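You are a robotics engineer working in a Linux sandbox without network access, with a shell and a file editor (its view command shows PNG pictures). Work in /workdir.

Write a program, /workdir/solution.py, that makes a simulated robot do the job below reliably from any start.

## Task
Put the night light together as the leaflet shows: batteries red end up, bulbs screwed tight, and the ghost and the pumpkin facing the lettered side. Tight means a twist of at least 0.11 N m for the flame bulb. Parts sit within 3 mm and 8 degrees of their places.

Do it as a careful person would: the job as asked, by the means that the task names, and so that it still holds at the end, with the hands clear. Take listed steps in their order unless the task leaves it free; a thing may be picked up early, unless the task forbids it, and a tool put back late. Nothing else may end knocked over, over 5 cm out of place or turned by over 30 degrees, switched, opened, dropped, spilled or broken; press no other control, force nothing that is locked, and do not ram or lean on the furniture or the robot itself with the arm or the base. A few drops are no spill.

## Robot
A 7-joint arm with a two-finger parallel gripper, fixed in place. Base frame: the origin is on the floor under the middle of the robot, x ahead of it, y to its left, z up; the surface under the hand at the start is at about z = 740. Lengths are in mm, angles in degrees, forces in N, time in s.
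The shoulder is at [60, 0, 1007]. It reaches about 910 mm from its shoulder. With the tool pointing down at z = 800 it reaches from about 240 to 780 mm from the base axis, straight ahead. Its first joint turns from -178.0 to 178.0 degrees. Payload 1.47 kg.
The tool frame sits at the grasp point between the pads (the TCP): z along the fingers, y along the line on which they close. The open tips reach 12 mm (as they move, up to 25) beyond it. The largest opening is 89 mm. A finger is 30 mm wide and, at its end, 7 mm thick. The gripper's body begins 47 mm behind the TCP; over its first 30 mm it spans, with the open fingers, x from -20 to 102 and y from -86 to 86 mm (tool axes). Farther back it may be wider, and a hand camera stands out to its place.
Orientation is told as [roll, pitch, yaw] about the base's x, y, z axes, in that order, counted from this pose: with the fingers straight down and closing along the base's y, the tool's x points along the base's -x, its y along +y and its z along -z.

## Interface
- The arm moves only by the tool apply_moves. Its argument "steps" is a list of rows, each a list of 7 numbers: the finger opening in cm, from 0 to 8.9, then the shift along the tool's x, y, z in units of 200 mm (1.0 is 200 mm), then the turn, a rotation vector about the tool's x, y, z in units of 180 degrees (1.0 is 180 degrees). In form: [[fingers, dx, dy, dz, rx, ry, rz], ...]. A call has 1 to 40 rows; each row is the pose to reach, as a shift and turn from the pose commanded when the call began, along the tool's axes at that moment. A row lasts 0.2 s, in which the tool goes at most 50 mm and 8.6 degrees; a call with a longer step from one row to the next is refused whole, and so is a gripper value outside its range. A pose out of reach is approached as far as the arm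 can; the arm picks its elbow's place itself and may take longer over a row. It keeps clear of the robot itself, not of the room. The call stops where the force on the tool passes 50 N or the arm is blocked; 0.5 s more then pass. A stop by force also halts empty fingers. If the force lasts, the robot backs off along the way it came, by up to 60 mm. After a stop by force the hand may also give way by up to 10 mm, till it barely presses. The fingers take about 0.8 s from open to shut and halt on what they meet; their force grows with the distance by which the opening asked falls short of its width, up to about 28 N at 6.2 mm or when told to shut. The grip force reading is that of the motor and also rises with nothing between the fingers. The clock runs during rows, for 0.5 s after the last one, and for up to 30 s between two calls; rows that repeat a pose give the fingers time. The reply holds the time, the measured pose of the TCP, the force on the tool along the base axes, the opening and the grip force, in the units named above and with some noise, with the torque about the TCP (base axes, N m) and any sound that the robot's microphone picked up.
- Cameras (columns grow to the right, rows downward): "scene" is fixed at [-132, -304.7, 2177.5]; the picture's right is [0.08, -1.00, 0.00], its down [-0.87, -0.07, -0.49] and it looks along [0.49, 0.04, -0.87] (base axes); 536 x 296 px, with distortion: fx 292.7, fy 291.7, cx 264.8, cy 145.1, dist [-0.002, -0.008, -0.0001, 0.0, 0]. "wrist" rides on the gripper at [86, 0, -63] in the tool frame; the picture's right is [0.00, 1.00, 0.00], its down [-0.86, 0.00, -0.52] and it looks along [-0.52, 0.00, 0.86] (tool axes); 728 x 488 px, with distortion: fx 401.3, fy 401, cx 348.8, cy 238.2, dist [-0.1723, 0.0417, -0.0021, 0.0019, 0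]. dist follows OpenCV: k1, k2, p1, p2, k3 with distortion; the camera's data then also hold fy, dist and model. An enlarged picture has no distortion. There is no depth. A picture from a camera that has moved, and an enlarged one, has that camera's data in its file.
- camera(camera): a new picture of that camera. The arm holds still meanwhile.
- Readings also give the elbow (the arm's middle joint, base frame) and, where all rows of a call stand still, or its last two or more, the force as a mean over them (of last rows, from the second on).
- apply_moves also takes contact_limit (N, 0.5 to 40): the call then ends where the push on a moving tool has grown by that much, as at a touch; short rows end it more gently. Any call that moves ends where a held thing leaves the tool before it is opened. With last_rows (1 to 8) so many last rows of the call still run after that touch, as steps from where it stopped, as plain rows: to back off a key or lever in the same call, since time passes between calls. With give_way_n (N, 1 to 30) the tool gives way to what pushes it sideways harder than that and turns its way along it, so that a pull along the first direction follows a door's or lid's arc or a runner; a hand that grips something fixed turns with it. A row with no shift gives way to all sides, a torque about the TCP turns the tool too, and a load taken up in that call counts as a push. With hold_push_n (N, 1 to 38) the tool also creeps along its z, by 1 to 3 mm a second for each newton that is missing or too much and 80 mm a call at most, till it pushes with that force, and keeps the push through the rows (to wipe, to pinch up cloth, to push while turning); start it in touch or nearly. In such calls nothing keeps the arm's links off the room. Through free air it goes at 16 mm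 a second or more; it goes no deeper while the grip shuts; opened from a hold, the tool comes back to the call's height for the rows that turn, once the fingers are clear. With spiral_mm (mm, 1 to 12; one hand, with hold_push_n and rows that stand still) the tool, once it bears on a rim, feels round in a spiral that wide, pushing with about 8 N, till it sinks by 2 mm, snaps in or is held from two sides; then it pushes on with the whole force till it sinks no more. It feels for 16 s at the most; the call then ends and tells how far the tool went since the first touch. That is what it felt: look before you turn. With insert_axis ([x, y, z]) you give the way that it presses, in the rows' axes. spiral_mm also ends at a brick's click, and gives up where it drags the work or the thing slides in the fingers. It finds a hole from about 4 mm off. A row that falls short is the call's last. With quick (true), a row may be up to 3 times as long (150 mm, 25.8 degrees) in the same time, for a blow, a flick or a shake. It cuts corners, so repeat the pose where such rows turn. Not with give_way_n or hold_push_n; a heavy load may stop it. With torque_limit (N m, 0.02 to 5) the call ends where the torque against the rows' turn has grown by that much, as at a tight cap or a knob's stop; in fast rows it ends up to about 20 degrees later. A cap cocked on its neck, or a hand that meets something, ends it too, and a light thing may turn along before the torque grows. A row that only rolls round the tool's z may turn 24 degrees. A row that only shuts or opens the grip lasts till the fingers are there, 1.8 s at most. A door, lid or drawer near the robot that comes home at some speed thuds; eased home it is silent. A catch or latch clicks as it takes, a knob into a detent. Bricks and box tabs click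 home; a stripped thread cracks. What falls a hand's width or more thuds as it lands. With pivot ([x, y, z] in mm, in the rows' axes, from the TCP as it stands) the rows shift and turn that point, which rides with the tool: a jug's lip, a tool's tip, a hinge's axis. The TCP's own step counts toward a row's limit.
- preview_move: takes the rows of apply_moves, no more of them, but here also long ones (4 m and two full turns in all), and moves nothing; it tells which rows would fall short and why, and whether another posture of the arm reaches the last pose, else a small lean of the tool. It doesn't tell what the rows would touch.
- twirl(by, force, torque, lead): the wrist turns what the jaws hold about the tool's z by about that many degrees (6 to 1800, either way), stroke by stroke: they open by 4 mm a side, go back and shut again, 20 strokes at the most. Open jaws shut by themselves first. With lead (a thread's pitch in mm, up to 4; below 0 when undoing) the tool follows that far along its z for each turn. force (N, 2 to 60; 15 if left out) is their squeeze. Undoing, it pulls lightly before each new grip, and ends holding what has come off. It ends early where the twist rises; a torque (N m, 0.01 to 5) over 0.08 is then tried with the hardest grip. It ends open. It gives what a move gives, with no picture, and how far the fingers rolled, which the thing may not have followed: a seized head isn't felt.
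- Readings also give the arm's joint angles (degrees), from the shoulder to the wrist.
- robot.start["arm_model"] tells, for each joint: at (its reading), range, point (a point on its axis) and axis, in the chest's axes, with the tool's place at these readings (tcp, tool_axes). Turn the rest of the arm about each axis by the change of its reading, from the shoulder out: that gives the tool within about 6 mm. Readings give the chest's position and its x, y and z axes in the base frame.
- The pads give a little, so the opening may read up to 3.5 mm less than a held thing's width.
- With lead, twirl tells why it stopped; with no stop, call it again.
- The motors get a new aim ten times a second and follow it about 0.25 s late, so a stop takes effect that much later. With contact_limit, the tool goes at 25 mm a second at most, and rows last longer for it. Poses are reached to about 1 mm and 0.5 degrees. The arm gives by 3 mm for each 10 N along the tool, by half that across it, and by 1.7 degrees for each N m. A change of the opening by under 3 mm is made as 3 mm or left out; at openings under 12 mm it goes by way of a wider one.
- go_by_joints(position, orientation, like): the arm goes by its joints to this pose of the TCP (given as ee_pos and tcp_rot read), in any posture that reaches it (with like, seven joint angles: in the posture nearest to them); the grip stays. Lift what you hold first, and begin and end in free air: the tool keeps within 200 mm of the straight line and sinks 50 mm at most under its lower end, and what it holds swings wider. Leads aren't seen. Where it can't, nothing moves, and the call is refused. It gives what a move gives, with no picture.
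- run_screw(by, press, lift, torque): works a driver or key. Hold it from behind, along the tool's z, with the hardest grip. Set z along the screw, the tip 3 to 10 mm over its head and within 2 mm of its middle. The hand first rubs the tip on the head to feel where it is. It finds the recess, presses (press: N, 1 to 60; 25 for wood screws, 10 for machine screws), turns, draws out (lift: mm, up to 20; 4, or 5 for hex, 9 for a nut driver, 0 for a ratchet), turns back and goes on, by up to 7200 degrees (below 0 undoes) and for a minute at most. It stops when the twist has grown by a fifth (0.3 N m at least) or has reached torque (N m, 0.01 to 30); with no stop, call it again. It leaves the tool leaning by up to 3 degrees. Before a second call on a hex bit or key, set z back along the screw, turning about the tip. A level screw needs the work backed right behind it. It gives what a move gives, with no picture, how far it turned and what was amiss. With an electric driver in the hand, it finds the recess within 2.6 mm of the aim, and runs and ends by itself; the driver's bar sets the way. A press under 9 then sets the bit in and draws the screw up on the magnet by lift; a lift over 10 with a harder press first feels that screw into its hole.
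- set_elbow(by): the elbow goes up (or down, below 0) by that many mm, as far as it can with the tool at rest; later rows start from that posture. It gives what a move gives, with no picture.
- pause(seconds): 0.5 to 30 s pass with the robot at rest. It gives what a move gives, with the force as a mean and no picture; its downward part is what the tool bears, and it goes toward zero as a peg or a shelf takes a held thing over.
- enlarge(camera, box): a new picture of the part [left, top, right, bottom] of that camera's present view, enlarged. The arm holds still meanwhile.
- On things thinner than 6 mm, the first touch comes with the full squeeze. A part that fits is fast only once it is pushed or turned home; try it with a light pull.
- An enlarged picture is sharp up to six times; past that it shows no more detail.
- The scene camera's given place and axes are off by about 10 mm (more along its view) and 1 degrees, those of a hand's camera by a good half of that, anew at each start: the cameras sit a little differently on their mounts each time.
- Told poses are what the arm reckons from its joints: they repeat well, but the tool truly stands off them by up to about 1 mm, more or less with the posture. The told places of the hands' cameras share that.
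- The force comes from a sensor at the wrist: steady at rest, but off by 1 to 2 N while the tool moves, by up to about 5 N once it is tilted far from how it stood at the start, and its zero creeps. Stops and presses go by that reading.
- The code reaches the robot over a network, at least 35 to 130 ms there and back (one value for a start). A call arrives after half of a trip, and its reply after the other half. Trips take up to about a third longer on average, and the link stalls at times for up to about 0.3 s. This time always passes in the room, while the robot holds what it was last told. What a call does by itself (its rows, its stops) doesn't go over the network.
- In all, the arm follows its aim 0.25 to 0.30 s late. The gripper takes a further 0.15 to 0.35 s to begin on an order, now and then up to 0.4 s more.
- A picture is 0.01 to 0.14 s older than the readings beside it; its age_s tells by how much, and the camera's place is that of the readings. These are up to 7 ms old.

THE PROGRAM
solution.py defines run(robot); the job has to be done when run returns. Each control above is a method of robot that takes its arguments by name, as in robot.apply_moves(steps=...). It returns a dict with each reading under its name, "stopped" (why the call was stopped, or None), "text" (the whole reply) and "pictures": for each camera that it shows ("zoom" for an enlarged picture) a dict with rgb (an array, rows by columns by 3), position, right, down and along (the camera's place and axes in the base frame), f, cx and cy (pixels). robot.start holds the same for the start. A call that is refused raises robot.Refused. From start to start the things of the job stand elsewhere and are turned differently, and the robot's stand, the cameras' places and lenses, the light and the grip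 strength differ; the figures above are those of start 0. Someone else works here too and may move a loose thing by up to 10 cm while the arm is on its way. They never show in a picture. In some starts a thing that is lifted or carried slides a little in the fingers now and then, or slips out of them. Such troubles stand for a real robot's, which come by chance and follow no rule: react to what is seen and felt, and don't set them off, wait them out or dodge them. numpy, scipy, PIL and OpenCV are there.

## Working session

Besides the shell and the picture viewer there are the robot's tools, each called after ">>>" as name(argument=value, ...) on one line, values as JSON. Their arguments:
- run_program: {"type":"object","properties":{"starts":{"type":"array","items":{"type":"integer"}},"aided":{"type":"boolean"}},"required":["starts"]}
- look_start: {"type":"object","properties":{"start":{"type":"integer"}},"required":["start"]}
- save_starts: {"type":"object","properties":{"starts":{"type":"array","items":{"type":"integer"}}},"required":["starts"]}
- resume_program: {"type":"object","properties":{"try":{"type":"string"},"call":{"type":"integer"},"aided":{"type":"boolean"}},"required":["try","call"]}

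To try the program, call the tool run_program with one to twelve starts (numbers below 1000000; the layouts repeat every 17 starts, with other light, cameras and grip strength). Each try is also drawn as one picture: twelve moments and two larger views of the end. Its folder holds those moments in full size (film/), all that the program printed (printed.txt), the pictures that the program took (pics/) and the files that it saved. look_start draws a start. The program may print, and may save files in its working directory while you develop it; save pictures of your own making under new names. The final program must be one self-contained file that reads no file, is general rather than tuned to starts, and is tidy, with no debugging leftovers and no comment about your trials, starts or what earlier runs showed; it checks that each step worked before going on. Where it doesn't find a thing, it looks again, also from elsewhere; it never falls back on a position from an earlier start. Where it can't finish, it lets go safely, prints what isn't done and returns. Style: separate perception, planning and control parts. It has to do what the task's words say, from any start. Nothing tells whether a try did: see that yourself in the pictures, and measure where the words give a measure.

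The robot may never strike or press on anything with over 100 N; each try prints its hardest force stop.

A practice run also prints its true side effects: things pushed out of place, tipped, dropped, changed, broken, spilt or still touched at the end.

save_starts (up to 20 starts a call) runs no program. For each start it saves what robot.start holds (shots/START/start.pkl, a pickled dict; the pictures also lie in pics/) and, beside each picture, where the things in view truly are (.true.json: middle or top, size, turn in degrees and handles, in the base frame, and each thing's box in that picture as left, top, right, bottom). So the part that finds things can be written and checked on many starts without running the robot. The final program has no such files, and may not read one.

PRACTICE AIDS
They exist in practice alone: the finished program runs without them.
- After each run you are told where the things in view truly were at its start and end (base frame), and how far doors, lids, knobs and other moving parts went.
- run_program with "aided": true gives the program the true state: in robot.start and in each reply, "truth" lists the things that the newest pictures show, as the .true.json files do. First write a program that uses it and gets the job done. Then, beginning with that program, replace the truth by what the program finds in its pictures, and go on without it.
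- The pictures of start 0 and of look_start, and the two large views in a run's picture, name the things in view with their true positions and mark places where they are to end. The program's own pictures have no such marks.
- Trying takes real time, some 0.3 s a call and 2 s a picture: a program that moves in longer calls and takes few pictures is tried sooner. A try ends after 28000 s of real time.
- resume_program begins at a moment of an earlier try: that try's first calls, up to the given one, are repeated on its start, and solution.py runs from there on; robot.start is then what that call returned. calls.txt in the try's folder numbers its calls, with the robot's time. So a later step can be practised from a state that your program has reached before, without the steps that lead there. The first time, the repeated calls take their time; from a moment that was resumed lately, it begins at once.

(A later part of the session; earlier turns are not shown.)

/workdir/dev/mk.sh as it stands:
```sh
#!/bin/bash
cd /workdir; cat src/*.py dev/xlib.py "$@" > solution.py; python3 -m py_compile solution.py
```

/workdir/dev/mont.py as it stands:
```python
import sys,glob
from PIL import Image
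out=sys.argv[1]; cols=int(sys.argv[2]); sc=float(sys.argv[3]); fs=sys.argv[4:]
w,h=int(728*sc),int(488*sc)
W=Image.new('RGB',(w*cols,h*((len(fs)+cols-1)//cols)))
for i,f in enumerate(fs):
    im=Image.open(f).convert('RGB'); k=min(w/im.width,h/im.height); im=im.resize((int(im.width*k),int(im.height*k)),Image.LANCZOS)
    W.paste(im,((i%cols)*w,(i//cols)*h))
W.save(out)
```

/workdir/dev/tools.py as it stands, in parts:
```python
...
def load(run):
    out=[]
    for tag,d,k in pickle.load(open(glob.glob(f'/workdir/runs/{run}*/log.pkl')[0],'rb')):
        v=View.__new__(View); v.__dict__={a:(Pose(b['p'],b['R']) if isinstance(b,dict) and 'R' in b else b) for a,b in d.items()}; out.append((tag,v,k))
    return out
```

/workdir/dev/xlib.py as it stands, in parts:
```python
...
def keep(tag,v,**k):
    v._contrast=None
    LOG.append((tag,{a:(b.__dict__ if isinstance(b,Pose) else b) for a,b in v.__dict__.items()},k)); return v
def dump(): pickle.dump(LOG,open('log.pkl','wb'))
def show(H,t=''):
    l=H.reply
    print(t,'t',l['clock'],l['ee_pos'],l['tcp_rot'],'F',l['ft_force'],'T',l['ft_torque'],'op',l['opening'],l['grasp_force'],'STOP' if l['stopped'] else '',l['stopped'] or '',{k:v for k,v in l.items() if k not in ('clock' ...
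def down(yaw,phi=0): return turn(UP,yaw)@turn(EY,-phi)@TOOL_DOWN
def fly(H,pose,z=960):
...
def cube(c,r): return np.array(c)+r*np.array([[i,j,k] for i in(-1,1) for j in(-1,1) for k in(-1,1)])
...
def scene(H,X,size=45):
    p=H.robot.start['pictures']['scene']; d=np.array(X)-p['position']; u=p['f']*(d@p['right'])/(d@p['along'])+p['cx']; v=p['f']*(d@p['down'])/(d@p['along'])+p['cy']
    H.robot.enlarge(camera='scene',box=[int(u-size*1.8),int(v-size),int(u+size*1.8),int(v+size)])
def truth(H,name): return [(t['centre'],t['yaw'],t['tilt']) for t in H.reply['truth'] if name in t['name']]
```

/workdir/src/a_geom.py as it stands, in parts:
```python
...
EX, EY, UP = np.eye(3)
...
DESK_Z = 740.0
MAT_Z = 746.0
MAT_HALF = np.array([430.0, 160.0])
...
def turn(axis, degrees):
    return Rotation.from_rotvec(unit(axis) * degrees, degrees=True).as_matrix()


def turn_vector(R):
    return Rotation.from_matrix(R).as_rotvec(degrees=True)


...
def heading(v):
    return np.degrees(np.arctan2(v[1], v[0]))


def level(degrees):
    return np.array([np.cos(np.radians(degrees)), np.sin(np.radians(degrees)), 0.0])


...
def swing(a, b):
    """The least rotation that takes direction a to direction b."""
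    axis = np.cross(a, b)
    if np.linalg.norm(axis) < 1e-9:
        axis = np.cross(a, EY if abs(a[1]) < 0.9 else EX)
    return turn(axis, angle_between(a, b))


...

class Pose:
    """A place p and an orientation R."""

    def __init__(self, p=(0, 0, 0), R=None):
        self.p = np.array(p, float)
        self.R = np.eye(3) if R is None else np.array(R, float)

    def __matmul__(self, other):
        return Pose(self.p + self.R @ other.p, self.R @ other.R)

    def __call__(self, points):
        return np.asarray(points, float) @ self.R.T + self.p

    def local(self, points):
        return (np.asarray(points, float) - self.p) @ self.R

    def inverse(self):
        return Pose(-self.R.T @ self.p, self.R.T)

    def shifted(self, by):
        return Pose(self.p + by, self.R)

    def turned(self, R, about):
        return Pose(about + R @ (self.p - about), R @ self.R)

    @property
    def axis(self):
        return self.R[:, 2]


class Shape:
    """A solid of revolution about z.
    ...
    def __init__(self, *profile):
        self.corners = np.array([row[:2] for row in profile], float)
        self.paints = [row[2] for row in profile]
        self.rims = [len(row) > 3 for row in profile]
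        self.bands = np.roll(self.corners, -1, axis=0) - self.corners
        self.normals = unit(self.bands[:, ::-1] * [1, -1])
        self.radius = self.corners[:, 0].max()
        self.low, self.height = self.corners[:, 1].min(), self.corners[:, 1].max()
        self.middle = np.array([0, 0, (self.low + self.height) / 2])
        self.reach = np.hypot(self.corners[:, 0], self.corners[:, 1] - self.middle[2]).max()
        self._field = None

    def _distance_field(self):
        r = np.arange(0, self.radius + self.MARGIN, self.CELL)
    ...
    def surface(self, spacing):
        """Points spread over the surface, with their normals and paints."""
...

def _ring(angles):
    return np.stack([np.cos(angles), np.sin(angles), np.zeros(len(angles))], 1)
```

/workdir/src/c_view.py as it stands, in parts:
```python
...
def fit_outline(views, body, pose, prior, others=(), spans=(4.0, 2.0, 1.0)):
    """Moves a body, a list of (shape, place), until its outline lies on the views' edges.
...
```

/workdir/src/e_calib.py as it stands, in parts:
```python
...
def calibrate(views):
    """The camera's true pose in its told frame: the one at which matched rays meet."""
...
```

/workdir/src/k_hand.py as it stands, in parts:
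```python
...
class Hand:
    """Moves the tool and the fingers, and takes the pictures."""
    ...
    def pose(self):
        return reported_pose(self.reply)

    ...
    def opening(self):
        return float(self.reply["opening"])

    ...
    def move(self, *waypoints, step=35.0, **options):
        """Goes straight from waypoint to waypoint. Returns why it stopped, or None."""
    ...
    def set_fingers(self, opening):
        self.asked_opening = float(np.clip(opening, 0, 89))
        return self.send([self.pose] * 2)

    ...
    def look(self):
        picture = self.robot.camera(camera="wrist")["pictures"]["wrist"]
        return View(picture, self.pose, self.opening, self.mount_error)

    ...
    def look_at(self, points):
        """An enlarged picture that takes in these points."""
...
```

View /tmp/a.png

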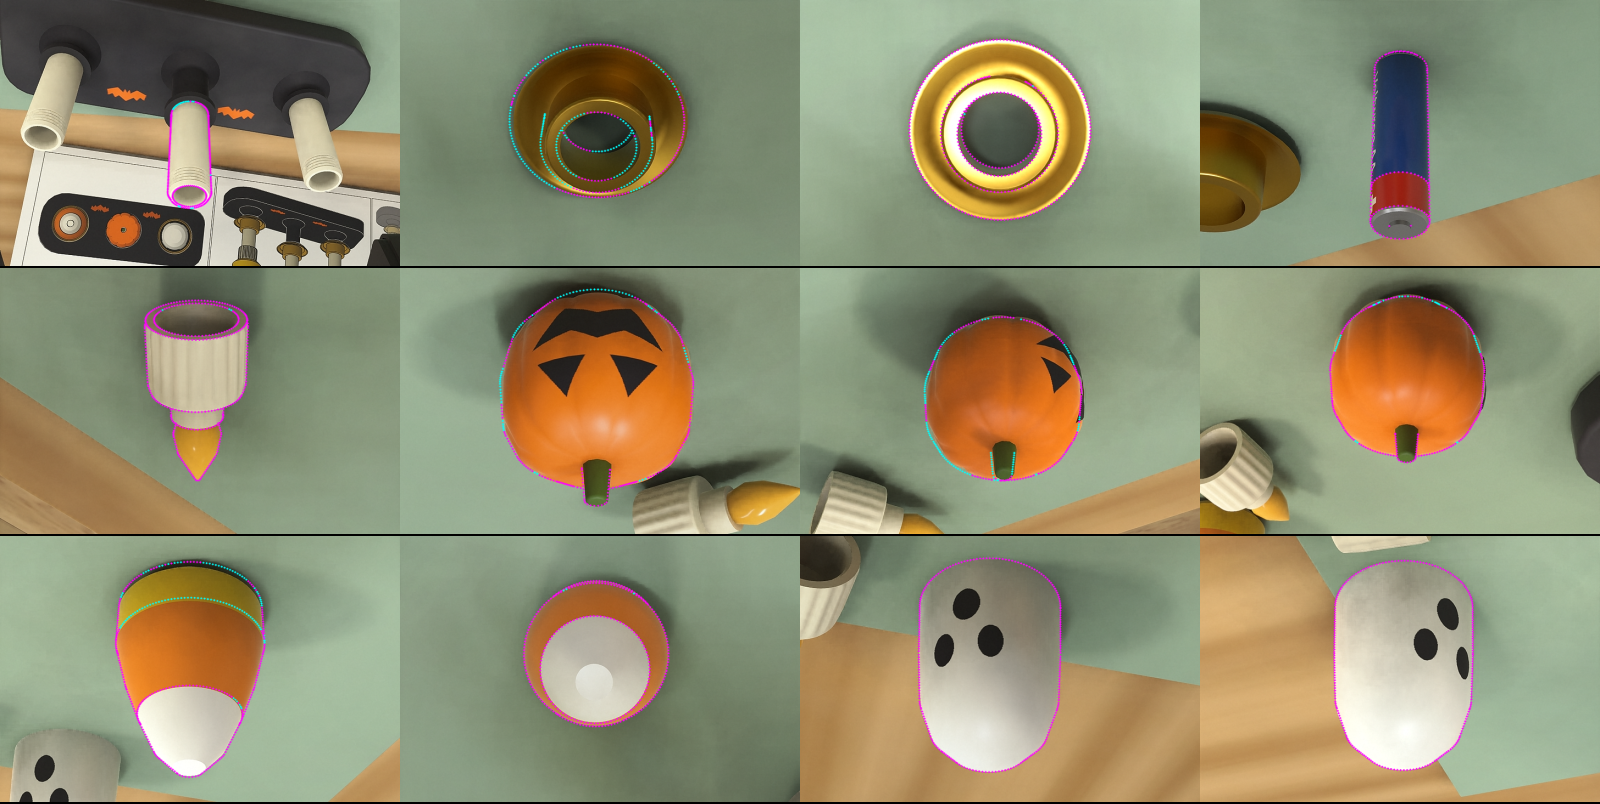

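```bash
cd /workdir && cat > src/b_models.py <<'EOF'
RIM = True
SHAPES = {
    "collar": Shape((11.74, 0, "gold", RIM), (22, 0, "gold"), (26.95, 3.7, "gold"),
                    (26.95, 4.1, "gold"), (22, 1.5, "gold"), (16.45, 1.5, "gold"),
                    (16.45, 16.6, "gold"), (15.5, 17.4, "gold"), (11.74, 17.4, "gold", RIM)),
    "battery": Shape((0, 0, "steel"), (6.3, 0, "steel"), (6.97, 0.7, "blue", RIM),
                     (6.97, 38.5, "red", RIM), (6.97, 47.9, "steel", RIM), (6.5, 48.7, "steel"),
                     (2.5, 48.7, None), (2.5, 50, None), (0, 50, None)),
    "bulb": Shape((0, 20, None), (12.6, 20, None), (12.6, 0, "white", RIM),
                  (15.15, 0, "white", RIM), (15.47, 2, "white"), (15.47, 21.2, "white"),
                  (14.7, 23.8, "white"), (8.5, 23.8, "white"), (8.5, 34, "white", RIM),
                  (6.1, 34, "amber"), (7.95, 40.9, "amber"), (6.65, 48, "amber"),
                  (0.8, 59.7, "amber"), (0, 59.7, None)),
    "ghost": Shape((0, 40, None), (10, 40, None), (10, 0, "white", RIM), (23.3, 0, "white"),
                   (22.3, 20.2, "white"), (20.9, 38.4, "white"), (17.2, 49.6, "white"),
                   (11.25, 55.8, "white"), (5.7, 58.4, "white"), (0, 59, None)),
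    "pumpkin": Shape((0, 40, None), (10, 40, None), (10, 0, "orange", RIM), (18, 0, "orange"),
                     (24.7, 8.5, "orange"), (26.9, 20.4, "orange"), (25.2, 33.7, "orange"),
                     (22.1, 39.7, "orange"), (12, 46, "orange"), (3.8, 46, "stalk"),
                     (2.9, 55.6, "stalk"), (0, 55.6, None)),
    "corn": Shape((0, 40, None), (10, 40, None), (10, 0, "yellow", RIM), (23.5, 0, "yellow"),
                  (24, 14.8, "orange", RIM), (20.4, 29.2, "orange"), (16, 41.3, "white", RIM),
                  (10.7, 53, "white"), (4, 60.2, "white"), (0, 60.2, None)),
    "cup": Shape((0, 0, None), (14, 0, "wood", RIM), (14, 16, "wood", RIM),
                 (7.7, 16, None, RIM), (7.7, 1, None), (0, 1, None)),
}

TUBE = Shape((0, -61.8, None), (11.2, -61.8, "white", RIM), (11.2, -2.0, "white"),
             (10.1, 0, "white"), (8.6, 0, None, RIM), (8.6, -46, None), (0, -46, None))
POST = Shape((0, -40, None), (12, -40, "dark"), (16, -5, "dark"), (16, 0, "dark"), (0, 0, None))
STAND_HALF, STAND_THICKNESS = np.array([125.0, 45.0]), 20.0
# In the stand's frame the lettered side is -y; the tubes run from left to right as seen from it.
TUBE_TOPS = np.array([[-80, 0, 101.0], [0, 0, 126.0], [80, 0, 101.0]])
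STAND_BODY = [(TUBE, Pose(top)) for top in TUBE_TOPS]

# The leaflet's frame lies in the middle of its foot, with y away from the reader.
LEAFLET_HALF_WIDTH, LEAFLET_TOP = 210.0, np.array([0.0, 140.0, 265.0])


def tip_depth(opening):
    """How far the finger tips stand beyond the TCP at this opening."""
    return np.sqrt(55.0 ** 2 - (opening / 2 - 9.0) ** 2) - 30.0


def finger_boxes(opening):
    """The fingers as boxes (low and high corner) in the tool frame."""
    tip, inner = tip_depth(opening), opening / 2
    boxes = []
    for half_width, thick, start, end in ((15, 7, 0, 45), (12, 13, 11, 45), (17, 24, 40, 60)):
        for y in ((inner, inner + thick), (-inner - thick, -inner)):
            boxes.append(((-half_width, y[0], tip - end), (half_width, y[1], tip - start)))
    return boxes


def hand_boxes(opening):
    """Fingers, linkage, body, camera, its bar and the box behind, grown by a safety margin."""
    wide = max(opening / 2 + 42, 62)
    rest = [((-20, -wide, -95), (20, wide, max(tip_depth(opening) - 57, -40))),
            ((-38, -54, -250), (38, 54, -75)), ((68, -16, -88), (103, 16, -46)),
            ((30, -10, -125), (85, 10, -62)), ((-70, -20, -135), (-30, 20, -77))]
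    boxes = np.array(finger_boxes(opening) + rest, float)
    margins = np.array([0, 0, 0.5, 0.5, 1, 1, 1, 5, 4, 4, 6])[:, None]
    return boxes[:, 0] - margins, boxes[:, 1] + margins


class Thing:
    """A part, or a cup of the mat. A face looks along -y of the pose."""

    def __init__(self, kind, pose):
        self.kind, self.shape, self.pose = kind, SHAPES[kind], pose
        self.tube = None
        self.face_known = False

    @property
    def middle(self):
        return self.pose(self.shape.middle)

    @property
    def body(self):
        return [(self.shape, Pose())]


class World:
    """What is known of the desk."""

    def __init__(self):
        self.mat = self.stand = self.leaflet = None
        self.things = []

    def support(self, points):
        """The height of the mat or the desk under these points."""
        on_mat = np.all(np.abs(self.mat.local(points)[..., :2]) < MAT_HALF, axis=-1)
        return self.mat.p[2] - np.where(on_mat, 0.0, MAT_Z - DESK_Z)

    def solids(self, without=()):
        solids = [(thing.shape, thing.pose) for thing in self.things if thing not in without]
        if self.stand is not None and "stand" not in without:
            solids += [(TUBE, self.stand @ Pose(top)) for top in TUBE_TOPS]
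            solids += [(POST, self.stand @ Pose(top + TUBE.low * UP)) for top in TUBE_TOPS]
        return solids

    def obstacles(self, without=()):
        """Points on everything that stands on the desk."""
        clouds = [np.zeros((0, 3))]
        clouds += [pose(shape.cloud) for shape, pose in self.solids(without)]
        if self.stand is not None and "stand" not in without:
            x, y = STAND_HALF
            plate = grid_points(np.linspace(-x, x, 51), np.linspace(-y, y, 19), [STAND_THICKNESS])
            clouds.append(self.stand(plate))
        if self.leaflet is not None:
            across = np.linspace(-LEAFLET_HALF_WIDTH - 8, LEAFLET_HALF_WIDTH + 8, 37)
            sheet = across[:, None, None] * EX + np.linspace(0, 1.03, 27)[:, None] * LEAFLET_TOP
            clouds.append(self.leaflet(sheet.reshape(-1, 3) - 8 * EY))
        return np.vstack(clouds)


def grid_points(xs, ys, zs):
    return np.stack(np.meshgrid(xs, ys, zs, indexing="ij"), -1).reshape(-1, 3)


EOF
python3 - <<'EOF'
s=open('/workdir/src/a_geom.py').read()
s=s.replace("        self._field = None\n\n    def _distance_field","        self.cloud = self.surface(4.0)[0]\n        self._field = None\n\n    def _distance_field")
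s=s.replace('''def _ring(angles):
    return np.stack([np.cos(angles), np.sin(angles), np.zeros(len(angles))], 1)


''','')
s=s.replace('''class Pose:''','''def _ring(angles):
    return np.stack([np.cos(angles), np.sin(angles), np.zeros(len(angles))], 1)


class Pose:''',1)
open('/workdir/src/a_geom.py','w').write(s)
EOF
cat > dev/e5.py <<'EOF'
def grasp(psi,phi,h,d,w):
    e=level(psi); z=-np.cos(np.radians(phi))*UP+np.sin(np.radians(phi))*e; y=level(psi+90)
    return Pose(h*UP+(d-tip_depth(w))*z,np.array([np.cross(y,z),y,z]).T)
def rest(z): return lambda p:np.r_[p.axis[:2]*2000,(p.p[2]-z)/1.5]
def inhand(H,g0):
    T=H.pose
    def prior(p):
        l=T.inverse()@p; return np.r_[(l.p-g0.p)/[3,1,3],(l.axis-g0.axis)/[.1,.02,.1]]
    return prior
def setup(robot):
    H=Hand(robot); S=Pose([548,-240,746],turn(UP,82)); V=[]
    c=S([0,0,100])
    for P in (Pose(c+[-40,0,130],down(10)),Pose(c+[0,0,100],down(80)),Pose(c+[-20,0,180],down(150,-25)),Pose(c+[0,0,100],down(-170)),Pose(c+[0,0,130],down(-90,-20))):
        if fly(H,P,980): V.append(keep('cal',H.look()))
    H.mount_error=calibrate(V)
    for v in V: v.camera=v.told@H.mount_error
    S,q=fit_outline(V,STAND_BODY,S,up); print(H.mount_error.p,turn_vector(H.mount_error.R),S.p,heading(S.R[:,0]),q)
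    return H,S
up=lambda p:p.axis[:2]*2000
def pick(H,kind,P,g,w,prior):
    b=[(SHAPES[kind],Pose())]; T=P@g
    fly(H,T.shifted([0,0,60]),950); H.set_fingers(w+16)
    v=keep(kind+'_hover',H.look_at(cube(P(SHAPES[kind].middle),26))); P2,q=fit_outline([v],b,P,prior); print(kind,'fit',P2.p,P2.axis,round(q,2))
    P2=Pose(P2.p,swing(P.axis,P2.axis)@P.R); T=P2@g
    H.move(T.shifted([0,0,60]),T,step=20); show(H,'down'); H.set_fingers(w-8); show(H,'shut')
    held=H.pose.inverse()@P2
    H.move(H.pose.shifted([0,0,70]),step=20); show(H,'lift')
    v=keep(kind+'_held',H.look_at(cube((H.pose@held)(SHAPES[kind].middle),26)),held=held.__dict__)
    P3,q=fit_outline([v],b,H.pose@held,inhand(H,held),spans=(3,1.5,.8)); h2=H.pose.inverse()@P3; print(' held',held.p,held.axis,'->',h2.p,h2.axis,round(q,2))
    return Pose(h2.p,swing(held.axis,h2.axis)@held.R)
def over(H,kind,held,S,i,spin,gap=12):
    top=S(TUBE_TOPS[i]); goal=Pose(top+[0,0,gap],turn(UP,spin)); 
    fly(H,goal@held.inverse(),1000)
    v=keep(kind+'_over',H.look_at(np.r_[cube(top+[0,0,-10],20),cube(goal(SHAPES[kind].middle),24)]))
    P3,q=fit_outline([v],[(SHAPES[kind],Pose())],H.pose@held,inhand(H,held),[(TUBE,Pose(top))],spans=(2,1.5,.8))
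    tp,q2=fit_outline([v],[(TUBE,Pose())],Pose(top),lambda p:np.r_[p.axis[:2]*2000,(p.p-top)/1.5],[(SHAPES[kind],P3)],spans=(2,1.5,.8))
    print(' over',P3.p-goal.p,P3.axis,round(q,2),'tube',tp.p-top,round(q2,2))
    T=H.pose.turned(swing(P3.axis,UP),P3.p).shifted(tp.p+[0,0,3]-P3.p); H.move(T); print(' err',H.pose.p-T.p)
    return T.shifted([0,0,-3])
def lower(H,T,depth,step=2,lim=4):
    r=H.move(T.shifted([0,0,-depth]),step=step,contact_limit=lim); show(H,' lower %.1f'%(T.p[2]-H.pose.p[2]))
def away(H,w):
    H.set_fingers(w+8); H.move(H.pose.shifted([0,0,75]),step=20)
def run(robot):
    H,S=setup(robot)
    held=pick(H,'collar',Pose([378,-41,746]),grasp(60,0,14,7,33),33,rest(746))
    T=over(H,'collar',held,S,2,50); lower(H,T,66); scene(H,S([80,0,100]),30); away(H,33); print(truth(H,'collar'))
    held=pick(H,'battery',Pose([571,-14,746]),grasp(60,0,42,7,14),14,rest(746))
    T=over(H,'battery',held,S,2,50); lower(H,T,32); scene(H,S([80,0,100]),30); away(H,14); keep('b',H.look_at(cube(S([80,0,90]),30))); print(truth(H,'battery'))
    a=level(-148); P=Pose(np.array([338,-239,761.5])-30*a,np.array([UP*-1,np.cross(a,-UP),a]).T)
    g=grasp(0,50,12,3,31); print((P@g).R)
    held=pick(H,'bulb',P,g,31,lambda p:np.r_[p.axis[2]*300,(p.p[2]-761.5)/1.5])
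    T=over(H,'bulb',held,S,2,-10); lower(H,T,20,1,3); scene(H,S([80,0,100]),30); keep('b',H.look_at(cube(S([80,0,110]),35)))
    H.set_fingers(45); keep('b',H.look_at(cube(S([80,0,110]),35))); H.move(H.pose.shifted(-50*H.pose.axis),step=20); scene(H,S([80,0,100]),30); print(truth(H,'bulb'),truth(H,'stand'))
    dump()
EOF
dev/mk.sh dev/e5.py
```

```text
(no output)
```

>>> run_program(starts=[10], aided=true)

```text
start 10: the program ran to its end; ended at 106 s after 73 calls; force stops 0; side effects: none; picture: runs/007_start10/film.png
truly, at the start (base frame, mm): candle stand middle [548.0, -240.0, 809.0], turned 82.0 degrees; drip collar middle [378.0, -41.0, 755.0], turned 62.0 degrees; battery middle [571.0, -14.0, 771.0], turned 82.0 degrees; drip collar middle [447.0, 196.0, 755.0], turned -157.0 degrees; battery middle [377.0, 191.0, 771.0], turned 44.0 degrees; drip collar middle [337.0, 133.0, 755.0], turned 101.0 degrees; battery middle [529.0, 261.0, 771.0], turned 11.0 degrees; ghost shade middle [481.0, -575.0, 776.0], turned -148.0 degrees; pumpkin shade middle [384.0, -325.0, 774.0], turned 0.0 degrees; candy corn shade middle [498.0, -460.0, 777.0], turned -16.0 degrees; flame bulb middle [338.0, -239.0, 761.0], turned -148.0 degrees; flame bulb middle [416.0, -577.0, 761.0], turned -99.0 degrees; flame bulb middle [335.0, -424.0, 761.0], turned -140.0 degrees
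truly, at the end (base frame, mm): candle stand middle [548.0, -240.0, 809.0], turned 82.0 degrees; drip collar middle [559.0, -160.0, 795.0], turned 112.0 degrees; drip collar middle [447.0, 196.0, 755.0], turned -157.0 degrees; battery middle [377.0, 191.0, 771.0], turned 44.0 degrees; drip collar middle [337.0, 133.0, 755.0], turned 101.0 degrees; battery middle [529.0, 261.0, 771.0], turned 11.0 degrees; ghost shade middle [481.0, -575.0, 776.0], turned -148.0 degrees; pumpkin shade middle [384.0, -325.0, 774.0], turned 0.0 degrees; flame bulb middle [559.0, -160.0, 872.0], turned 157.0 degrees; flame bulb middle [336.0, -426.0, 762.0], turned -50.0 degrees; lamp board middle [452.0, -165.0, 751.0], turned -90.0 degrees; night light leaflet middle [771.0, -168.0, 873.0], turned -98.0 degrees
P stopped in row 35: the force on the tool changed by as much as was asked; the commanded pose now lies on the row's line, as far along as the tool got {'stopped in row 35': "the force on the tool changed by as much as was asked; the commanded pose now lies on the row's line, as far along as the tool got"}
[([559.0, -160.0, 795.0], 112.0, 0), ([447.0, 196.0, 755.0], -157.0, 0), ([337.0, 133.0, 755.0], 101.0, 0)]
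battery fit [572.23 -13.43 746.44] [-0. -0.  1.] 0.98
down t 61.0 [572.7, -13.2, 805.6] [-0.1, 0.0, 59.8] F [0.0, 0.0, 0.0] T [-0.01, 0.0, 0.0] op 29.6 0.0   
shut t 62.6 [572.7, -13.1, 806.8] [-0.1, 0.0, 59.8] F [0.1, 0.1, -0.2] T [0.0, 0.03, -0.01] op 14.1 20.2   {'mean force': [0.12, 0.0, -0.05]}
lift t 64.1 [572.8, -13.3, 876.5] [-0.1, 0.0, 59.8] F [0.3, 0.4, -0.2] T [-0.06, 0.04, -0.01] op 14.1 20.4   
 held [ 0.52  0.34 60.36] [ 0. -0. -1.] -> [ 0.04  0.33 60.2 ] [ 0.01 -0.02 -1.  ] 1.0
 over [ 0.76  0.14 -0.09] [-0. -0.  1.] 0.99 tube [-0.07  0.38 -0.7 ] 0.83
 err [-0.34 -0.31 -0.09]
 lower 32.4 t 74.4 [558.4, -158.9, 876.0] [-0.9, 0.7, 109.7] F [0.1, 0.3, -0.3] T [-0.06, 0.03, -0.01] op 14.1 20.3   
[([559.0, -160.0, 829.0], 122.0, 0), ([377.0, 191.0, 771.0], 44.0, 0), ([529.0, 261.0, 771.0], 11.0, 0)]
[[ 0.65  0.53  0.55]
 [ 0.41 -0.85  0.34]
 [ 0.64 -0.   -0.77]]
bulb fit [ 365.8  -225.2   761.44] [-0.84 -0.53 -0.  ] 1.0
down t 86.2 [344.2, -240.0, 777.9] [0.2, 39.8, -147.3] F [0.0, 0.5, 0.0] T [-0.06, 0.0, -0.05] op 46.7 0.0   
shut t 88.4 [343.3, -239.5, 777.9] [0.2, 39.8, -147.3] F [0.2, 0.3, 0.0] T [-0.02, 0.01, -0.02] op 30.4 27.4   {'mean force': [0.18, 0.33, -0.02]}
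lift t 89.8 [343.9, -239.6, 848.2] [0.2, 39.7, -147.3] F [0.1, 0.3, -0.2] T [-0.04, -0.01, -0.03] op 30.4 27.4   
 held [ 9.95  0.02 29.71] [-0.77 -0.   -0.64] -> [ 9.42 -0.01 29.81] [-0.77 -0.   -0.64] 1.0
 over [2.45 0.67 0.69] [-0.01 -0.    1.  ] 1.0 tube [ 0.98 -0.77 -0.15] 0.84
 err [-0.08 -0.61  0.57]
 lower 6.2 t 102.9 [542.5, -157.9, 867.4] [-0.4, -50.3, -9.6] F [0.1, 0.4, -0.5] T [-0.04, -0.01, 0.0] op 30.4 27.1 STOP stopped in row 11: the force on the tool changed by as much as was asked; the commanded pose now lies on the row's line, as far along as the tool got {'stopped in row 11': "the force on the tool changed by as much as was asked; the commanded pose now lies on the row's line, as far along as the tool got"}
[([559.0, -160.0, 872.0], 157.0, 0), ([419.0, -577.0, 761.0], -9.0, 90), ([336.0, -426.0, 762.0], -50.0, 90)] [([548.0, -240.0, 809.0], 82.0, 0)]
```

```bash
cd /workdir; head -c 1500 runs/007_start10/printed.txt | cut -c1-200; sed -i "s/l\['stopped'\] or '',{k:v for k,v in l.items() if k not in/(l['stopped'] or '')[:110],{k:v for k,v in l.items() if 'stopped' not in k and k not in/" dev/xlib.py;  F=(runs/007_start10/pics/*zoom.png); python3 dev/mont.py /tmp/a.png 4 0.55 ${F[@]}
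```

```text
[ 2.34  1.06 -5.86] [ 0.36 -0.13 -0.1 ] [ 548.57 -239.2   747.28] 82.1281297727657 0.8955067920585162
collar fit [379.77 -39.67 744.89] [-0. -0.  1.] 0.79
down t 33.0 [380.3, -39.8, 776.2] [0.1, 0.3, 59.7] F [-0.2, 0.4, -0.1] T [-0.05, -0.04, 0.0] op 48.8 0.1   
shut t 35.2 [380.4, -39.9, 776.2] [0.1, 0.3, 59.7] F [-0.2, 0.3, 0.2] T [-0.03, -0.02, 0.0] op 31.5 22.1   {'mean force': [-0.15, 0.27, 0.24]}
lift t 36.6 [380.0, -40.2, 846.6] [0.1, 0.3, 59.7] F [0.1, 0.4, -0.3] T [-0.05, 0.0, 0.0] op 31.5 22.3   
 held [-0.05  0.61 31.31] [ 0.01  0.   -1.  ] -> [-0.1  -0.48 31.19] [ 0.03 -0.   -1.  ] 0.98
 over [ 1.2   0.15 -1.02] [-0. -0.  1.] 0.98 tube [-0.24  0.41 -0.25] 0.97
 err [-0.33 -0.18  0.12]
 lower 63.1 t 50.7 [558.0, -158.6, 816.4] [-0.1, 1.4, 109.9] F [0.1, 0.5, 0.4] T [-0.04, 0.02, 0.0] op 31.5 22.4 STOP stopped in row 35: the force on the tool changed by as much as was asked; the comm
[([559.0, -160.0, 795.0], 112.0, 0), ([447.0, 196.0, 755.0], -157.0, 0), ([337.0, 133.0, 755.0], 101.0, 0)]
battery fit [572.23 -13.43 746.44] [-0. -0.  1.] 0.98
down t 61.0 [572.7, -13.2, 805.6] [-0.1, 0.0, 59.8] F [0.0, 0.0, 0.0] T [-0.01, 0.0, 0.0] op 29.6 0.0   
shut t 62.6 [572.7, -13.1, 806.8] [-0.1, 0.0, 59.8] F [0.1, 0.1, -0.2] T [0.0, 0.03, -0.01] op 14.1 20.
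```

View /tmp/a.png

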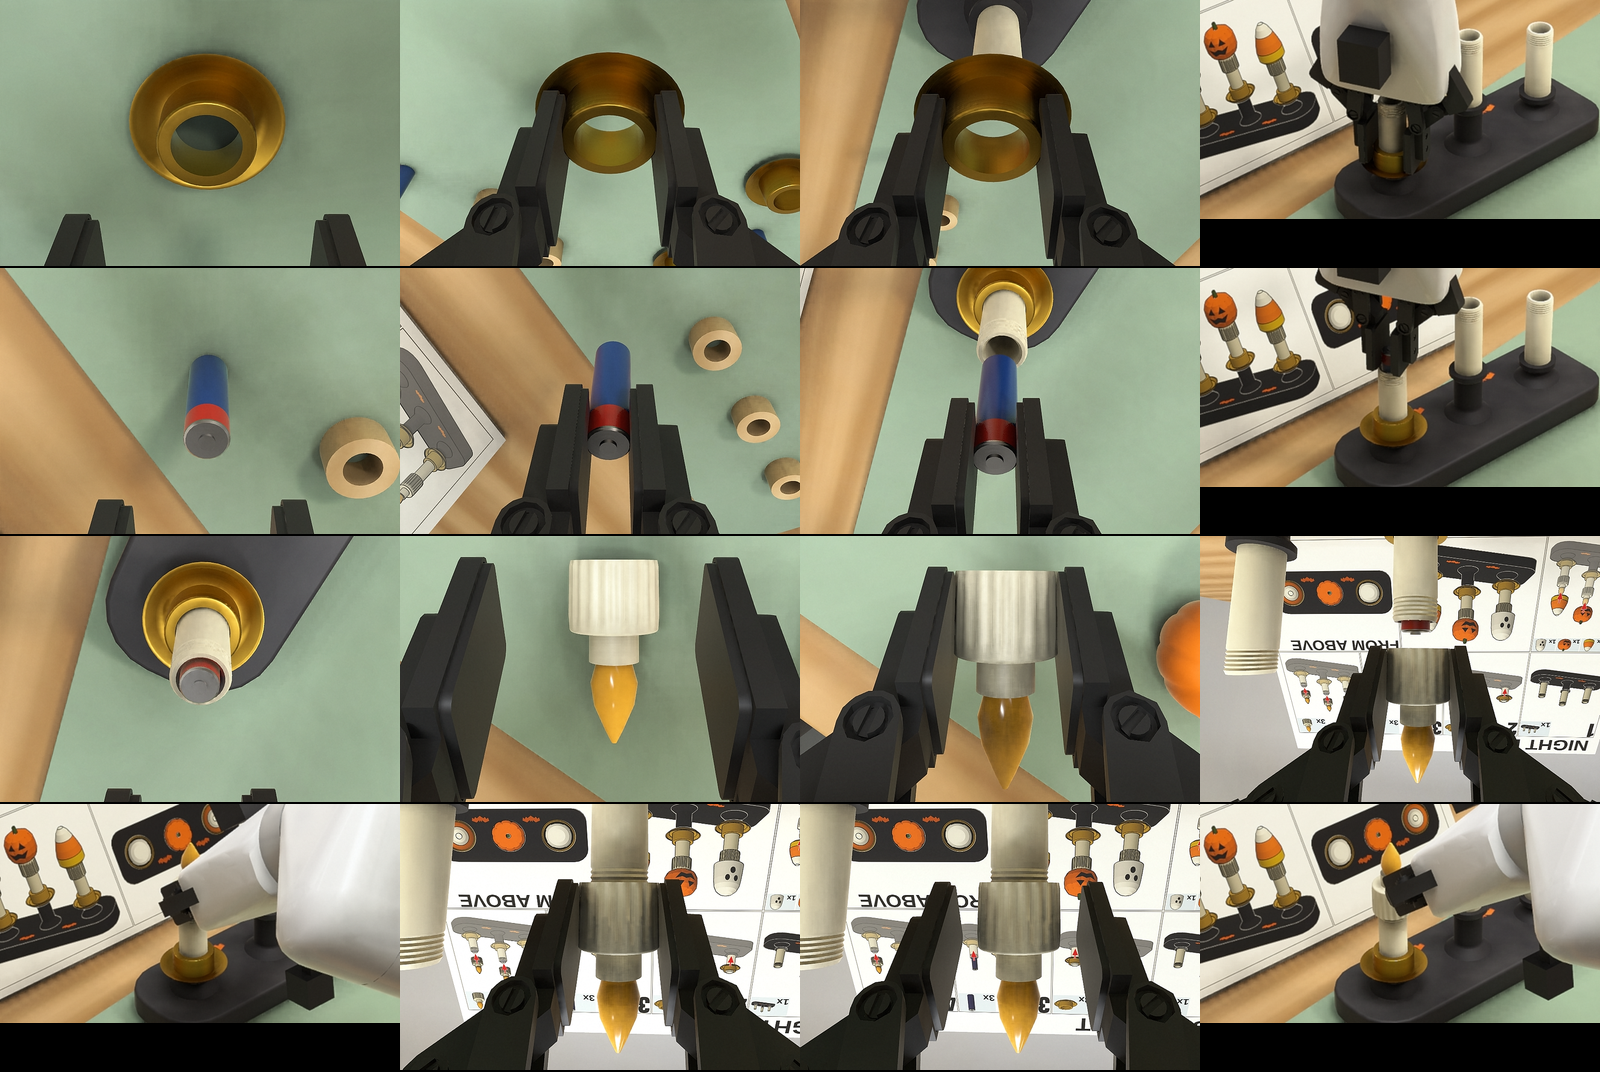

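```bash
cd /workdir; sed -i 's/\[-80, 0, 101.0\], \[0, 0, 126.0\], \[80, 0, 101.0\]/[-80, 0, 102.0], [0, 0, 127.0], [80, 0, 102.0]/' src/b_models.py
python3 - <<'EOF'
s=open('/workdir/dev/e5.py').read().split('def run(robot)')[0]
s+='''
def resumed(robot,n):
    now=robot.start; st=pickle.load(open(f'/workdir/shots/{n}/start.pkl','rb'))
    class Rb:
        start=st; Refused=robot.Refused
        def __getattr__(s,k): return getattr(robot,k)
    H=Hand(Rb()); H.reply=robot.pause(seconds=0.5); H.asked_opening=H.opening
    return H
'''
open('/workdir/dev/e5lib.py','w').write(s)
EOF
cat > dev/e6.py <<'EOF'
def run(robot):
    H=resumed(robot,10)
    H.mount_error=Pose([2.34,1.06,-5.86],Rotation.from_rotvec([.36,-.13,-.1],degrees=True).as_matrix())
    S=Pose([548.57,-239.2,746.28],turn(UP,82.13)); top=S(TUBE_TOPS[2]); b=[(SHAPES['bulb'],Pose())]
    P=Pose(top-[0,0,6]); g=grasp(150,0,12,6,31)
    def see(tag):
        v=keep(tag,H.look_at(cube(top+[0,0,10],32))); Q,q=fit_outline([v],b,P,lambda p:np.r_[p.axis[:2]*20,(p.p-top)[:2]/.5],spans=(6,3,1.5,.8)); print(tag,Q.p-top,Q.axis,round(q,2),truth(H,'bulb')[0],truth(H,'stand')); return Q
    fly(H,(P@g).shifted([0,0,50]),1000); Q=see('before')
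    H.move(Pose(Q.p)@g,step=15); H.set_fingers(25); show(H,'grip')
    for k in range(3):
        H.reply=robot.twirl(by=720,force=15,torque=0.14,lead=2); print([l for l in H.reply['text'].split('\\n')][-3:]); show(H,'twirl')
        Q=see('after'); P=Q
        if H.reply['stopped']: break
    H.set_fingers(45);H.move(H.pose.shifted([0,0,70])); see('end')
    P=Pose([498,-460,746])
    held=pick(H,'corn',P,grasp(-10,0,14,9,48),48,rest(746))
    dump()
EOF
dev/mk.sh dev/e5lib.py dev/e6.py
```

```text
(no output)
```

>>> resume_program(try="runs/007_start10", call=73, aided=true)

```text
start 10: the program ran to its end; ended at 212 s after 23 calls; force stops 0; side effects: lights corn is still touched; picture: runs/008_start10/film.png
truly, at the start (base frame, mm): candle stand middle [548.0, -240.0, 809.0], turned 82.0 degrees; drip collar middle [378.0, -41.0, 755.0], turned 62.0 degrees; battery middle [571.0, -14.0, 771.0], turned 82.0 degrees; drip collar middle [447.0, 196.0, 755.0], turned -157.0 degrees; battery middle [377.0, 191.0, 771.0], turned 44.0 degrees; drip collar middle [337.0, 133.0, 755.0], turned 101.0 degrees; battery middle [529.0, 261.0, 771.0], turned 11.0 degrees; ghost shade middle [481.0, -575.0, 776.0], turned -148.0 degrees; pumpkin shade middle [384.0, -325.0, 774.0], turned 0.0 degrees; candy corn shade middle [498.0, -460.0, 777.0], turned -16.0 degrees; flame bulb middle [338.0, -239.0, 761.0], turned -148.0 degrees; flame bulb middle [416.0, -577.0, 761.0], turned -99.0 degrees; flame bulb middle [335.0, -424.0, 761.0], turned -140.0 degrees
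truly, at the end (base frame, mm): candle stand middle [548.0, -240.0, 809.0], turned 82.0 degrees; drip collar middle [559.0, -160.0, 795.0], turned 112.0 degrees; drip collar middle [447.0, 196.0, 755.0], turned -157.0 degrees; battery middle [377.0, 191.0, 771.0], turned 44.0 degrees; drip collar middle [337.0, 133.0, 755.0], turned 101.0 degrees; battery middle [529.0, 261.0, 771.0], turned 11.0 degrees; ghost shade middle [481.0, -575.0, 776.0], turned -148.0 degrees; pumpkin shade middle [384.0, -325.0, 774.0], turned 0.0 degrees; candy corn shade middle [497.0, -459.0, 846.0], turned -15.0 degrees; flame bulb middle [559.0, -160.0, 866.0], turned 165.0 degrees; flame bulb middle [419.0, -577.0, 761.0], turned -9.0 degrees; lamp board middle [452.0, -165.0, 751.0], turned -90.0 degrees; night light leaflet middle [771.0, -168.0, 873.0], turned -98.0 degrees
before [-0.33 -0.51 -5.81] [ 0. -0.  1.] 0.96 ([559.0, -160.0, 872.0], 157.0, 0) [([548.0, -240.0, 809.0], 82.0, 0)]
grip t 116.7 [559.3, -161.1, 873.0] [-0.2, 0.0, 149.8] F [0.2, -2.4, -0.1] T [-0.04, 0.01, -0.02] op 30.8 16.6   {'mean force': [0.0, -1.59, -0.03]}
['clock: 169.0\nee_pos: [558.9, -161.1, 869.9]\ntcp_rot: [-0.7, -0.3, 150.2]\nft_force: [0.1, 0.3, -0.2]\nmean force: [0.12, 0.16, -0.3]\nft_torque: [-0.03, 0.02, 0.0]\nopening: 46.4\ngrasp_force: 0.1\njoint angles: [-12.0, 16.7, -6.6, 112.5, 3.4, 51.1, 9.3]\nelbow: [190.0, -33.8, 1273.0]\nchest position: [0.1, -0.0, 1007.1]\nchest axes: [[1.0, 0.0, 0.0], [0.0, 1.0, 0.0], [0.0, 0.0, 1.0]]\nfingers rolled: 720.0\nstrokes: 6']
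twirl t 169.0 [558.9, -161.1, 869.9] [-0.7, -0.3, 150.2] F [0.1, 0.3, -0.2] T [-0.03, 0.02, 0.0] op 46.4 0.1   {'mean force': [0.12, 0.16, -0.3], 'fingers rolled': 720.0, 'strokes': 6}
after [  0.01  -0.24 -10.16] [ 0. -0.  1.] 0.98 ([559.0, -160.0, 868.0], 162.0, 0) [([548.0, -240.0, 809.0], 82.0, 0)]
['clock: 198.2\nee_pos: [558.9, -160.5, 867.9]\ntcp_rot: [-0.1, -0.7, 31.8]\nft_force: [0.2, 0.0, -0.2]\nmean force: [0.13, 0.05, -0.28]\nft_torque: [0.0, 0.02, 0.0]\nopening: 45.6\ngrasp_force: 0.1\njoint angles: [15.9, 20.0, -36.6, 113.0, 15.8, 51.3, 119.1]\nelbow: [202.8, 7.9, 1267.8]\nchest position: [0.1, -0.0, 1007.1]\nchest axes: [[1.0, 0.0, 0.0], [0.0, 1.0, 0.0], [0.0, 0.0, 1.0]]\nfingers rolled: 308.0\nstrokes: 4\nstopped: the twist at the wrist rose to the torque asked for']
twirl t 198.2 [558.9, -160.5, 867.9] [-0.1, -0.7, 31.8] F [0.2, 0.0, -0.2] T [0.0, 0.02, 0.0] op 45.6 0.1 STOP the twist at the wrist rose to the torque asked for {'mean force': [0.13, 0.05, -0.28], 'fingers rolled': 308.0, 'strokes': 4}
after [  0.22  -0.24 -12.22] [-0. -0.  1.] 0.97 ([559.0, -160.0, 866.0], 165.0, 0) [([548.0, -240.0, 809.0], 82.0, 0)]
end [  0.1   -0.1  -11.68] [-0. -0.  1.] 0.97 ([559.0, -160.0, 866.0], 165.0, 0) [([548.0, -240.0, 809.0], 82.0, 0)]
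corn fit [ 499.69 -459.59  747.2 ] [ 0. -0.  1.] 0.93
down t 207.9 [500.0, -460.1, 775.7] [-0.3, 0.3, -9.8] F [0.2, 0.1, 0.1] T [-0.01, 0.03, 0.0] op 63.6 0.1   
shut t 210.2 [500.0, -459.8, 775.4] [-0.3, 0.4, -9.8] F [0.0, 0.2, 0.2] T [-0.03, 0.01, 0.0] op 46.7 22.3   {'mean force': [0.03, 0.12, 0.13]}
lift t 211.6 [499.3, -459.4, 844.7] [-0.2, 0.4, -9.8] F [0.2, 0.0, -0.3] T [0.01, 0.02, 0.0] op 46.7 21.6   
 held [ 0.15  0.31 28.2 ] [ 0.01 -0.01 -1.  ] -> [ 0.17  0.54 27.53] [ 0.01 -0.01 -1.  ] 0.96
```

```bash
cd /workdir; tail -25 runs/008_start10/calls.txt | tr '\n' ';'
cat > dev/e7.py <<'EOF'
def run(robot):
    H=resumed(robot,10)
    H.mount_error=Pose([2.34,1.06,-5.86],Rotation.from_rotvec([.36,-.13,-.1],degrees=True).as_matrix())
    S=Pose([548.57,-239.2,746.28],turn(UP,82.13)); top=S(TUBE_TOPS[2])
    H.set_fingers(0); show(H,'grip'); T=H.pose
    for k in range(26):
        a=2.5 if k<20 else 8
        H.reply=robot.apply_moves(steps=[[0,0,0,0,0,0,a/180]]*3); print(H.reply['tcp_rot'][2],H.reply['ft_torque'][2],truth(H,'bulb')[0][1],truth(H,'stand')[0][1],H.reply.get('sound',''),H.reply['stopped'] or '',end=' | ')
    show(H)
    H.set_fingers(45)
    H.reply=robot.twirl(by=60,force=15,torque=0.3,lead=2); show(H,'twirl .3'); print(truth(H,'bulb')[0],truth(H,'stand')[0])
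    H.reply=robot.twirl(by=60,force=15,torque=0.6,lead=2); show(H,'twirl .6'); print(truth(H,'bulb')[0],truth(H,'stand')[0])
EOF
dev/mk.sh dev/e5lib.py dev/e7.py
```

```text
72 105.8 s apply_moves;73 105.9 s enlarge;74 107.0 s pause;75 108.3 s apply_moves;76 111.7 s go_by_joints;77 113.0 s apply_moves;78 113.0 s enlarge;79 114.7 s apply_moves;80 116.7 s apply_moves;81 169.0 s twirl;82 169.1 s enlarge;83 198.2 s twirl;84 198.2 s enlarge;85 199.3 s apply_moves;86 200.4 s apply_moves;87 200.4 s enlarge;88 201.4 s apply_moves;89 203.5 s go_by_joints;90 204.9 s apply_moves;91 206.3 s apply_moves;92 206.4 s enlarge;93 207.9 s apply_moves;94 210.2 s apply_moves;95 211.6 s apply_moves;96 211.7 s enlarge;
```

>>> resume_program(try="runs/008_start10", call=84, aided=true)

```text
start 10: the program ran to its end; ended at 270 s after 31 calls; force stops 0; side effects: none; picture: runs/009_start10/film.png
truly, at the start (base frame, mm): candle stand middle [548.0, -240.0, 809.0], turned 82.0 degrees; drip collar middle [378.0, -41.0, 755.0], turned 62.0 degrees; battery middle [571.0, -14.0, 771.0], turned 82.0 degrees; drip collar middle [447.0, 196.0, 755.0], turned -157.0 degrees; battery middle [377.0, 191.0, 771.0], turned 44.0 degrees; drip collar middle [337.0, 133.0, 755.0], turned 101.0 degrees; battery middle [529.0, 261.0, 771.0], turned 11.0 degrees; ghost shade middle [481.0, -575.0, 776.0], turned -148.0 degrees; pumpkin shade middle [384.0, -325.0, 774.0], turned 0.0 degrees; candy corn shade middle [498.0, -460.0, 777.0], turned -16.0 degrees; flame bulb middle [338.0, -239.0, 761.0], turned -148.0 degrees; flame bulb middle [416.0, -577.0, 761.0], turned -99.0 degrees; flame bulb middle [335.0, -424.0, 761.0], turned -140.0 degrees
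truly, at the end (base frame, mm): candle stand middle [546.0, -241.0, 809.0], turned 81.0 degrees; drip collar middle [559.0, -161.0, 795.0], turned 111.0 degrees; drip collar middle [447.0, 196.0, 755.0], turned -157.0 degrees; battery middle [377.0, 191.0, 771.0], turned 44.0 degrees; drip collar middle [337.0, 133.0, 755.0], turned 101.0 degrees; battery middle [529.0, 261.0, 771.0], turned 11.0 degrees; ghost shade middle [481.0, -575.0, 776.0], turned -148.0 degrees; candy corn shade middle [498.0, -460.0, 777.0], turned -16.0 degrees; flame bulb middle [559.0, -161.0, 866.0], turned 156.0 degrees; flame bulb middle [419.0, -577.0, 762.0], turned -9.0 degrees; flame bulb middle [337.0, -426.0, 762.0], turned -50.0 degrees; lamp board middle [452.0, -165.0, 751.0], turned -90.0 degrees; night light leaflet middle [771.0, -168.0, 873.0], turned -98.0 degrees
grip t 200.8 [558.8, -160.7, 867.9] [-0.1, -0.7, 31.8] F [0.2, 0.2, 0.0] T [-0.01, 0.02, -0.03] op 30.8 27.9   {'mean force': [0.25, 0.08, -0.16]}
29.4 0.19 162.0 82.0   | 27.0 0.15 160.0 82.0   | 24.4 0.12 158.0 82.0   | 22.4 0.42 157.0 82.0   | 20.0 0.38 157.0 82.0   | 17.5 0.4 157.0 82.0   | 14.7 0.34 157.0 82.0   | 12.2 0.35 157.0 82.0   | 9.8 0.31 157.0 82.0   | 7.0 0.25 157.0 82.0   | 4.8 0.28 157.0 82.0   | 1.8 0.22 157.0 82.0   | -0.6 0.19 157.0 82.0   | -3.1 0.13 157.0 82.0   | -5.5 0.12 157.0 82.0   | -7.8 0.38 157.0 82.0   | -9.8 0.46 157.0 82.0   | -12.4 0.51 157.0 82.0   | -14.9 0.37 157.0 82.0   | -17.7 0.36 157.0 82.0   | -26.0 0.17 157.0 82.0   | -34.0 0.15 157.0 82.0   | -41.8 0.39 157.0 82.0   | -50.0 0.15 157.0 82.0   | -58.4 0.08 157.0 81.0   | -58.8 0.09 156.0 81.0   |  t 232.5 [557.9, -161.2, 868.3] [0.6, 0.1, -58.8] F [-3.7, -1.1, -0.1] T [0.1, 0.02, 0.09] op 30.8 28.5   {'out of reach, approached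 as far as the arm can': 'row 1 (row 1: joint 7 at its end (1 is at the shoulder); short by 0.0 mm and 8.0 degrees)'}
twirl .3 t 255.2 [558.9, -161.6, 868.5] [0.2, -0.5, -9.6] F [-0.3, 0.1, -0.2] T [0.0, -0.04, -0.01] op 46.4 0.0 STOP the twist at the wrist rose to the torque asked for {'mean force': [-0.02, -0.14, 0.01], 'fingers rolled': 1.0, 'strokes': 2}
([559.0, -161.0, 866.0], 158.0, 0) ([546.0, -241.0, 809.0], 81.0, 0)
twirl .6 t 270.0 [559.4, -162.5, 868.1] [0.3, -0.5, -24.5] F [0.1, 0.1, 0.1] T [-0.01, 0.03, -0.01] op 46.0 0.0   {'mean force': [-0.03, -0.72, -0.31], 'fingers rolled': 60.0, 'strokes': 1}
([559.0, -161.0, 866.0], 156.0, 0) ([546.0, -241.0, 809.0], 81.0, 0)
```

```bash
cd /workdir; cat > dev/e7.py <<'EOF'
def run(robot):
    H=resumed(robot,10)
    H.mount_error=Pose([2.34,1.06,-5.86],Rotation.from_rotvec([.36,-.13,-.1],degrees=True).as_matrix())
    S=Pose([548.57,-239.2,746.28],turn(UP,82.13)); top=S(TUBE_TOPS[2])
    H.reply=robot.twirl(by=270,force=15,torque=0.2,lead=2); show(H,'twirl'); print(truth(H,'bulb')[0]); H.asked_opening=45
    H.move(Pose(H.pose.p,down(170)))
    H.set_fingers(0); show(H,'grip'); T=H.pose
    for k in range(26):
        H.reply=robot.apply_moves(steps=[[0,0,0,0,0,0,5/180]]*3); print(H.reply['tcp_rot'][2],H.reply['ft_torque'][2],truth(H,'bulb')[0][1],H.reply.get('sound',''),H.reply['stopped'] or '',end='| ')
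        if H.reply['ft_torque'][2]>.3: break
    show(H)
    H.set_fingers(45); H.move(H.pose.shifted([0,0,80]))
    held=pick(H,'corn',Pose([498,-460,746]),grasp(-10,0,14,9,48),48,rest(746))
    bulb=Pose(top-[0,0,12]); goal=Pose(bulb.p+[0,0,66],turn(UP,20)); fly(H,goal@held.inverse(),1020)
    v=keep('corn_over',H.look_at(np.r_[cube(top+[0,0,10],20),cube(goal([0,0,30]),26)]))
    P3,q=fit_outline([v],[(SHAPES['corn'],Pose())],H.pose@held,inhand(H,held),spans=(2,1.5,.8))
    tp,q2=fit_outline([v],[(SHAPES['bulb'],Pose())],bulb,lambda p:np.r_[p.axis[:2]*2000,(p.p-bulb.p)/1.5],[(SHAPES['corn'],P3)],spans=(2,1.5,.8))
    print(' over',P3.p-goal.p,P3.axis,round(q,2),'bulb',tp.p-bulb.p,round(q2,2))
    T=H.pose.turned(swing(P3.axis,UP),P3.p).shifted(tp.p+[0,0,62]-P3.p); H.move(T); T=T.shifted([0,0,-62])
    lower(H,T,-15,2,4); scene(H,top,30); print(truth(H,'corn'))
    H.move(H.pose.shifted([0,0,-4]),step=1); show(H,'press'); print(truth(H,'corn'))
    H.move(H.pose.shifted([0,0,3]),step=1)
    away(H,48); print(truth(H,'corn')); scene(H,top,30)
    held=pick(H,'pumpkin',Pose([384,-325,746]),grasp(90,0,20,10,53),53,rest(746)); print(truth(H,'pump'))
    fly(H,Pose([400,150,950],down(-150,70)));scene(H,[400,150,950],30)
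    dump()
EOF
dev/mk.sh dev/e5lib.py dev/e7.py
```

```text
(no output)
```

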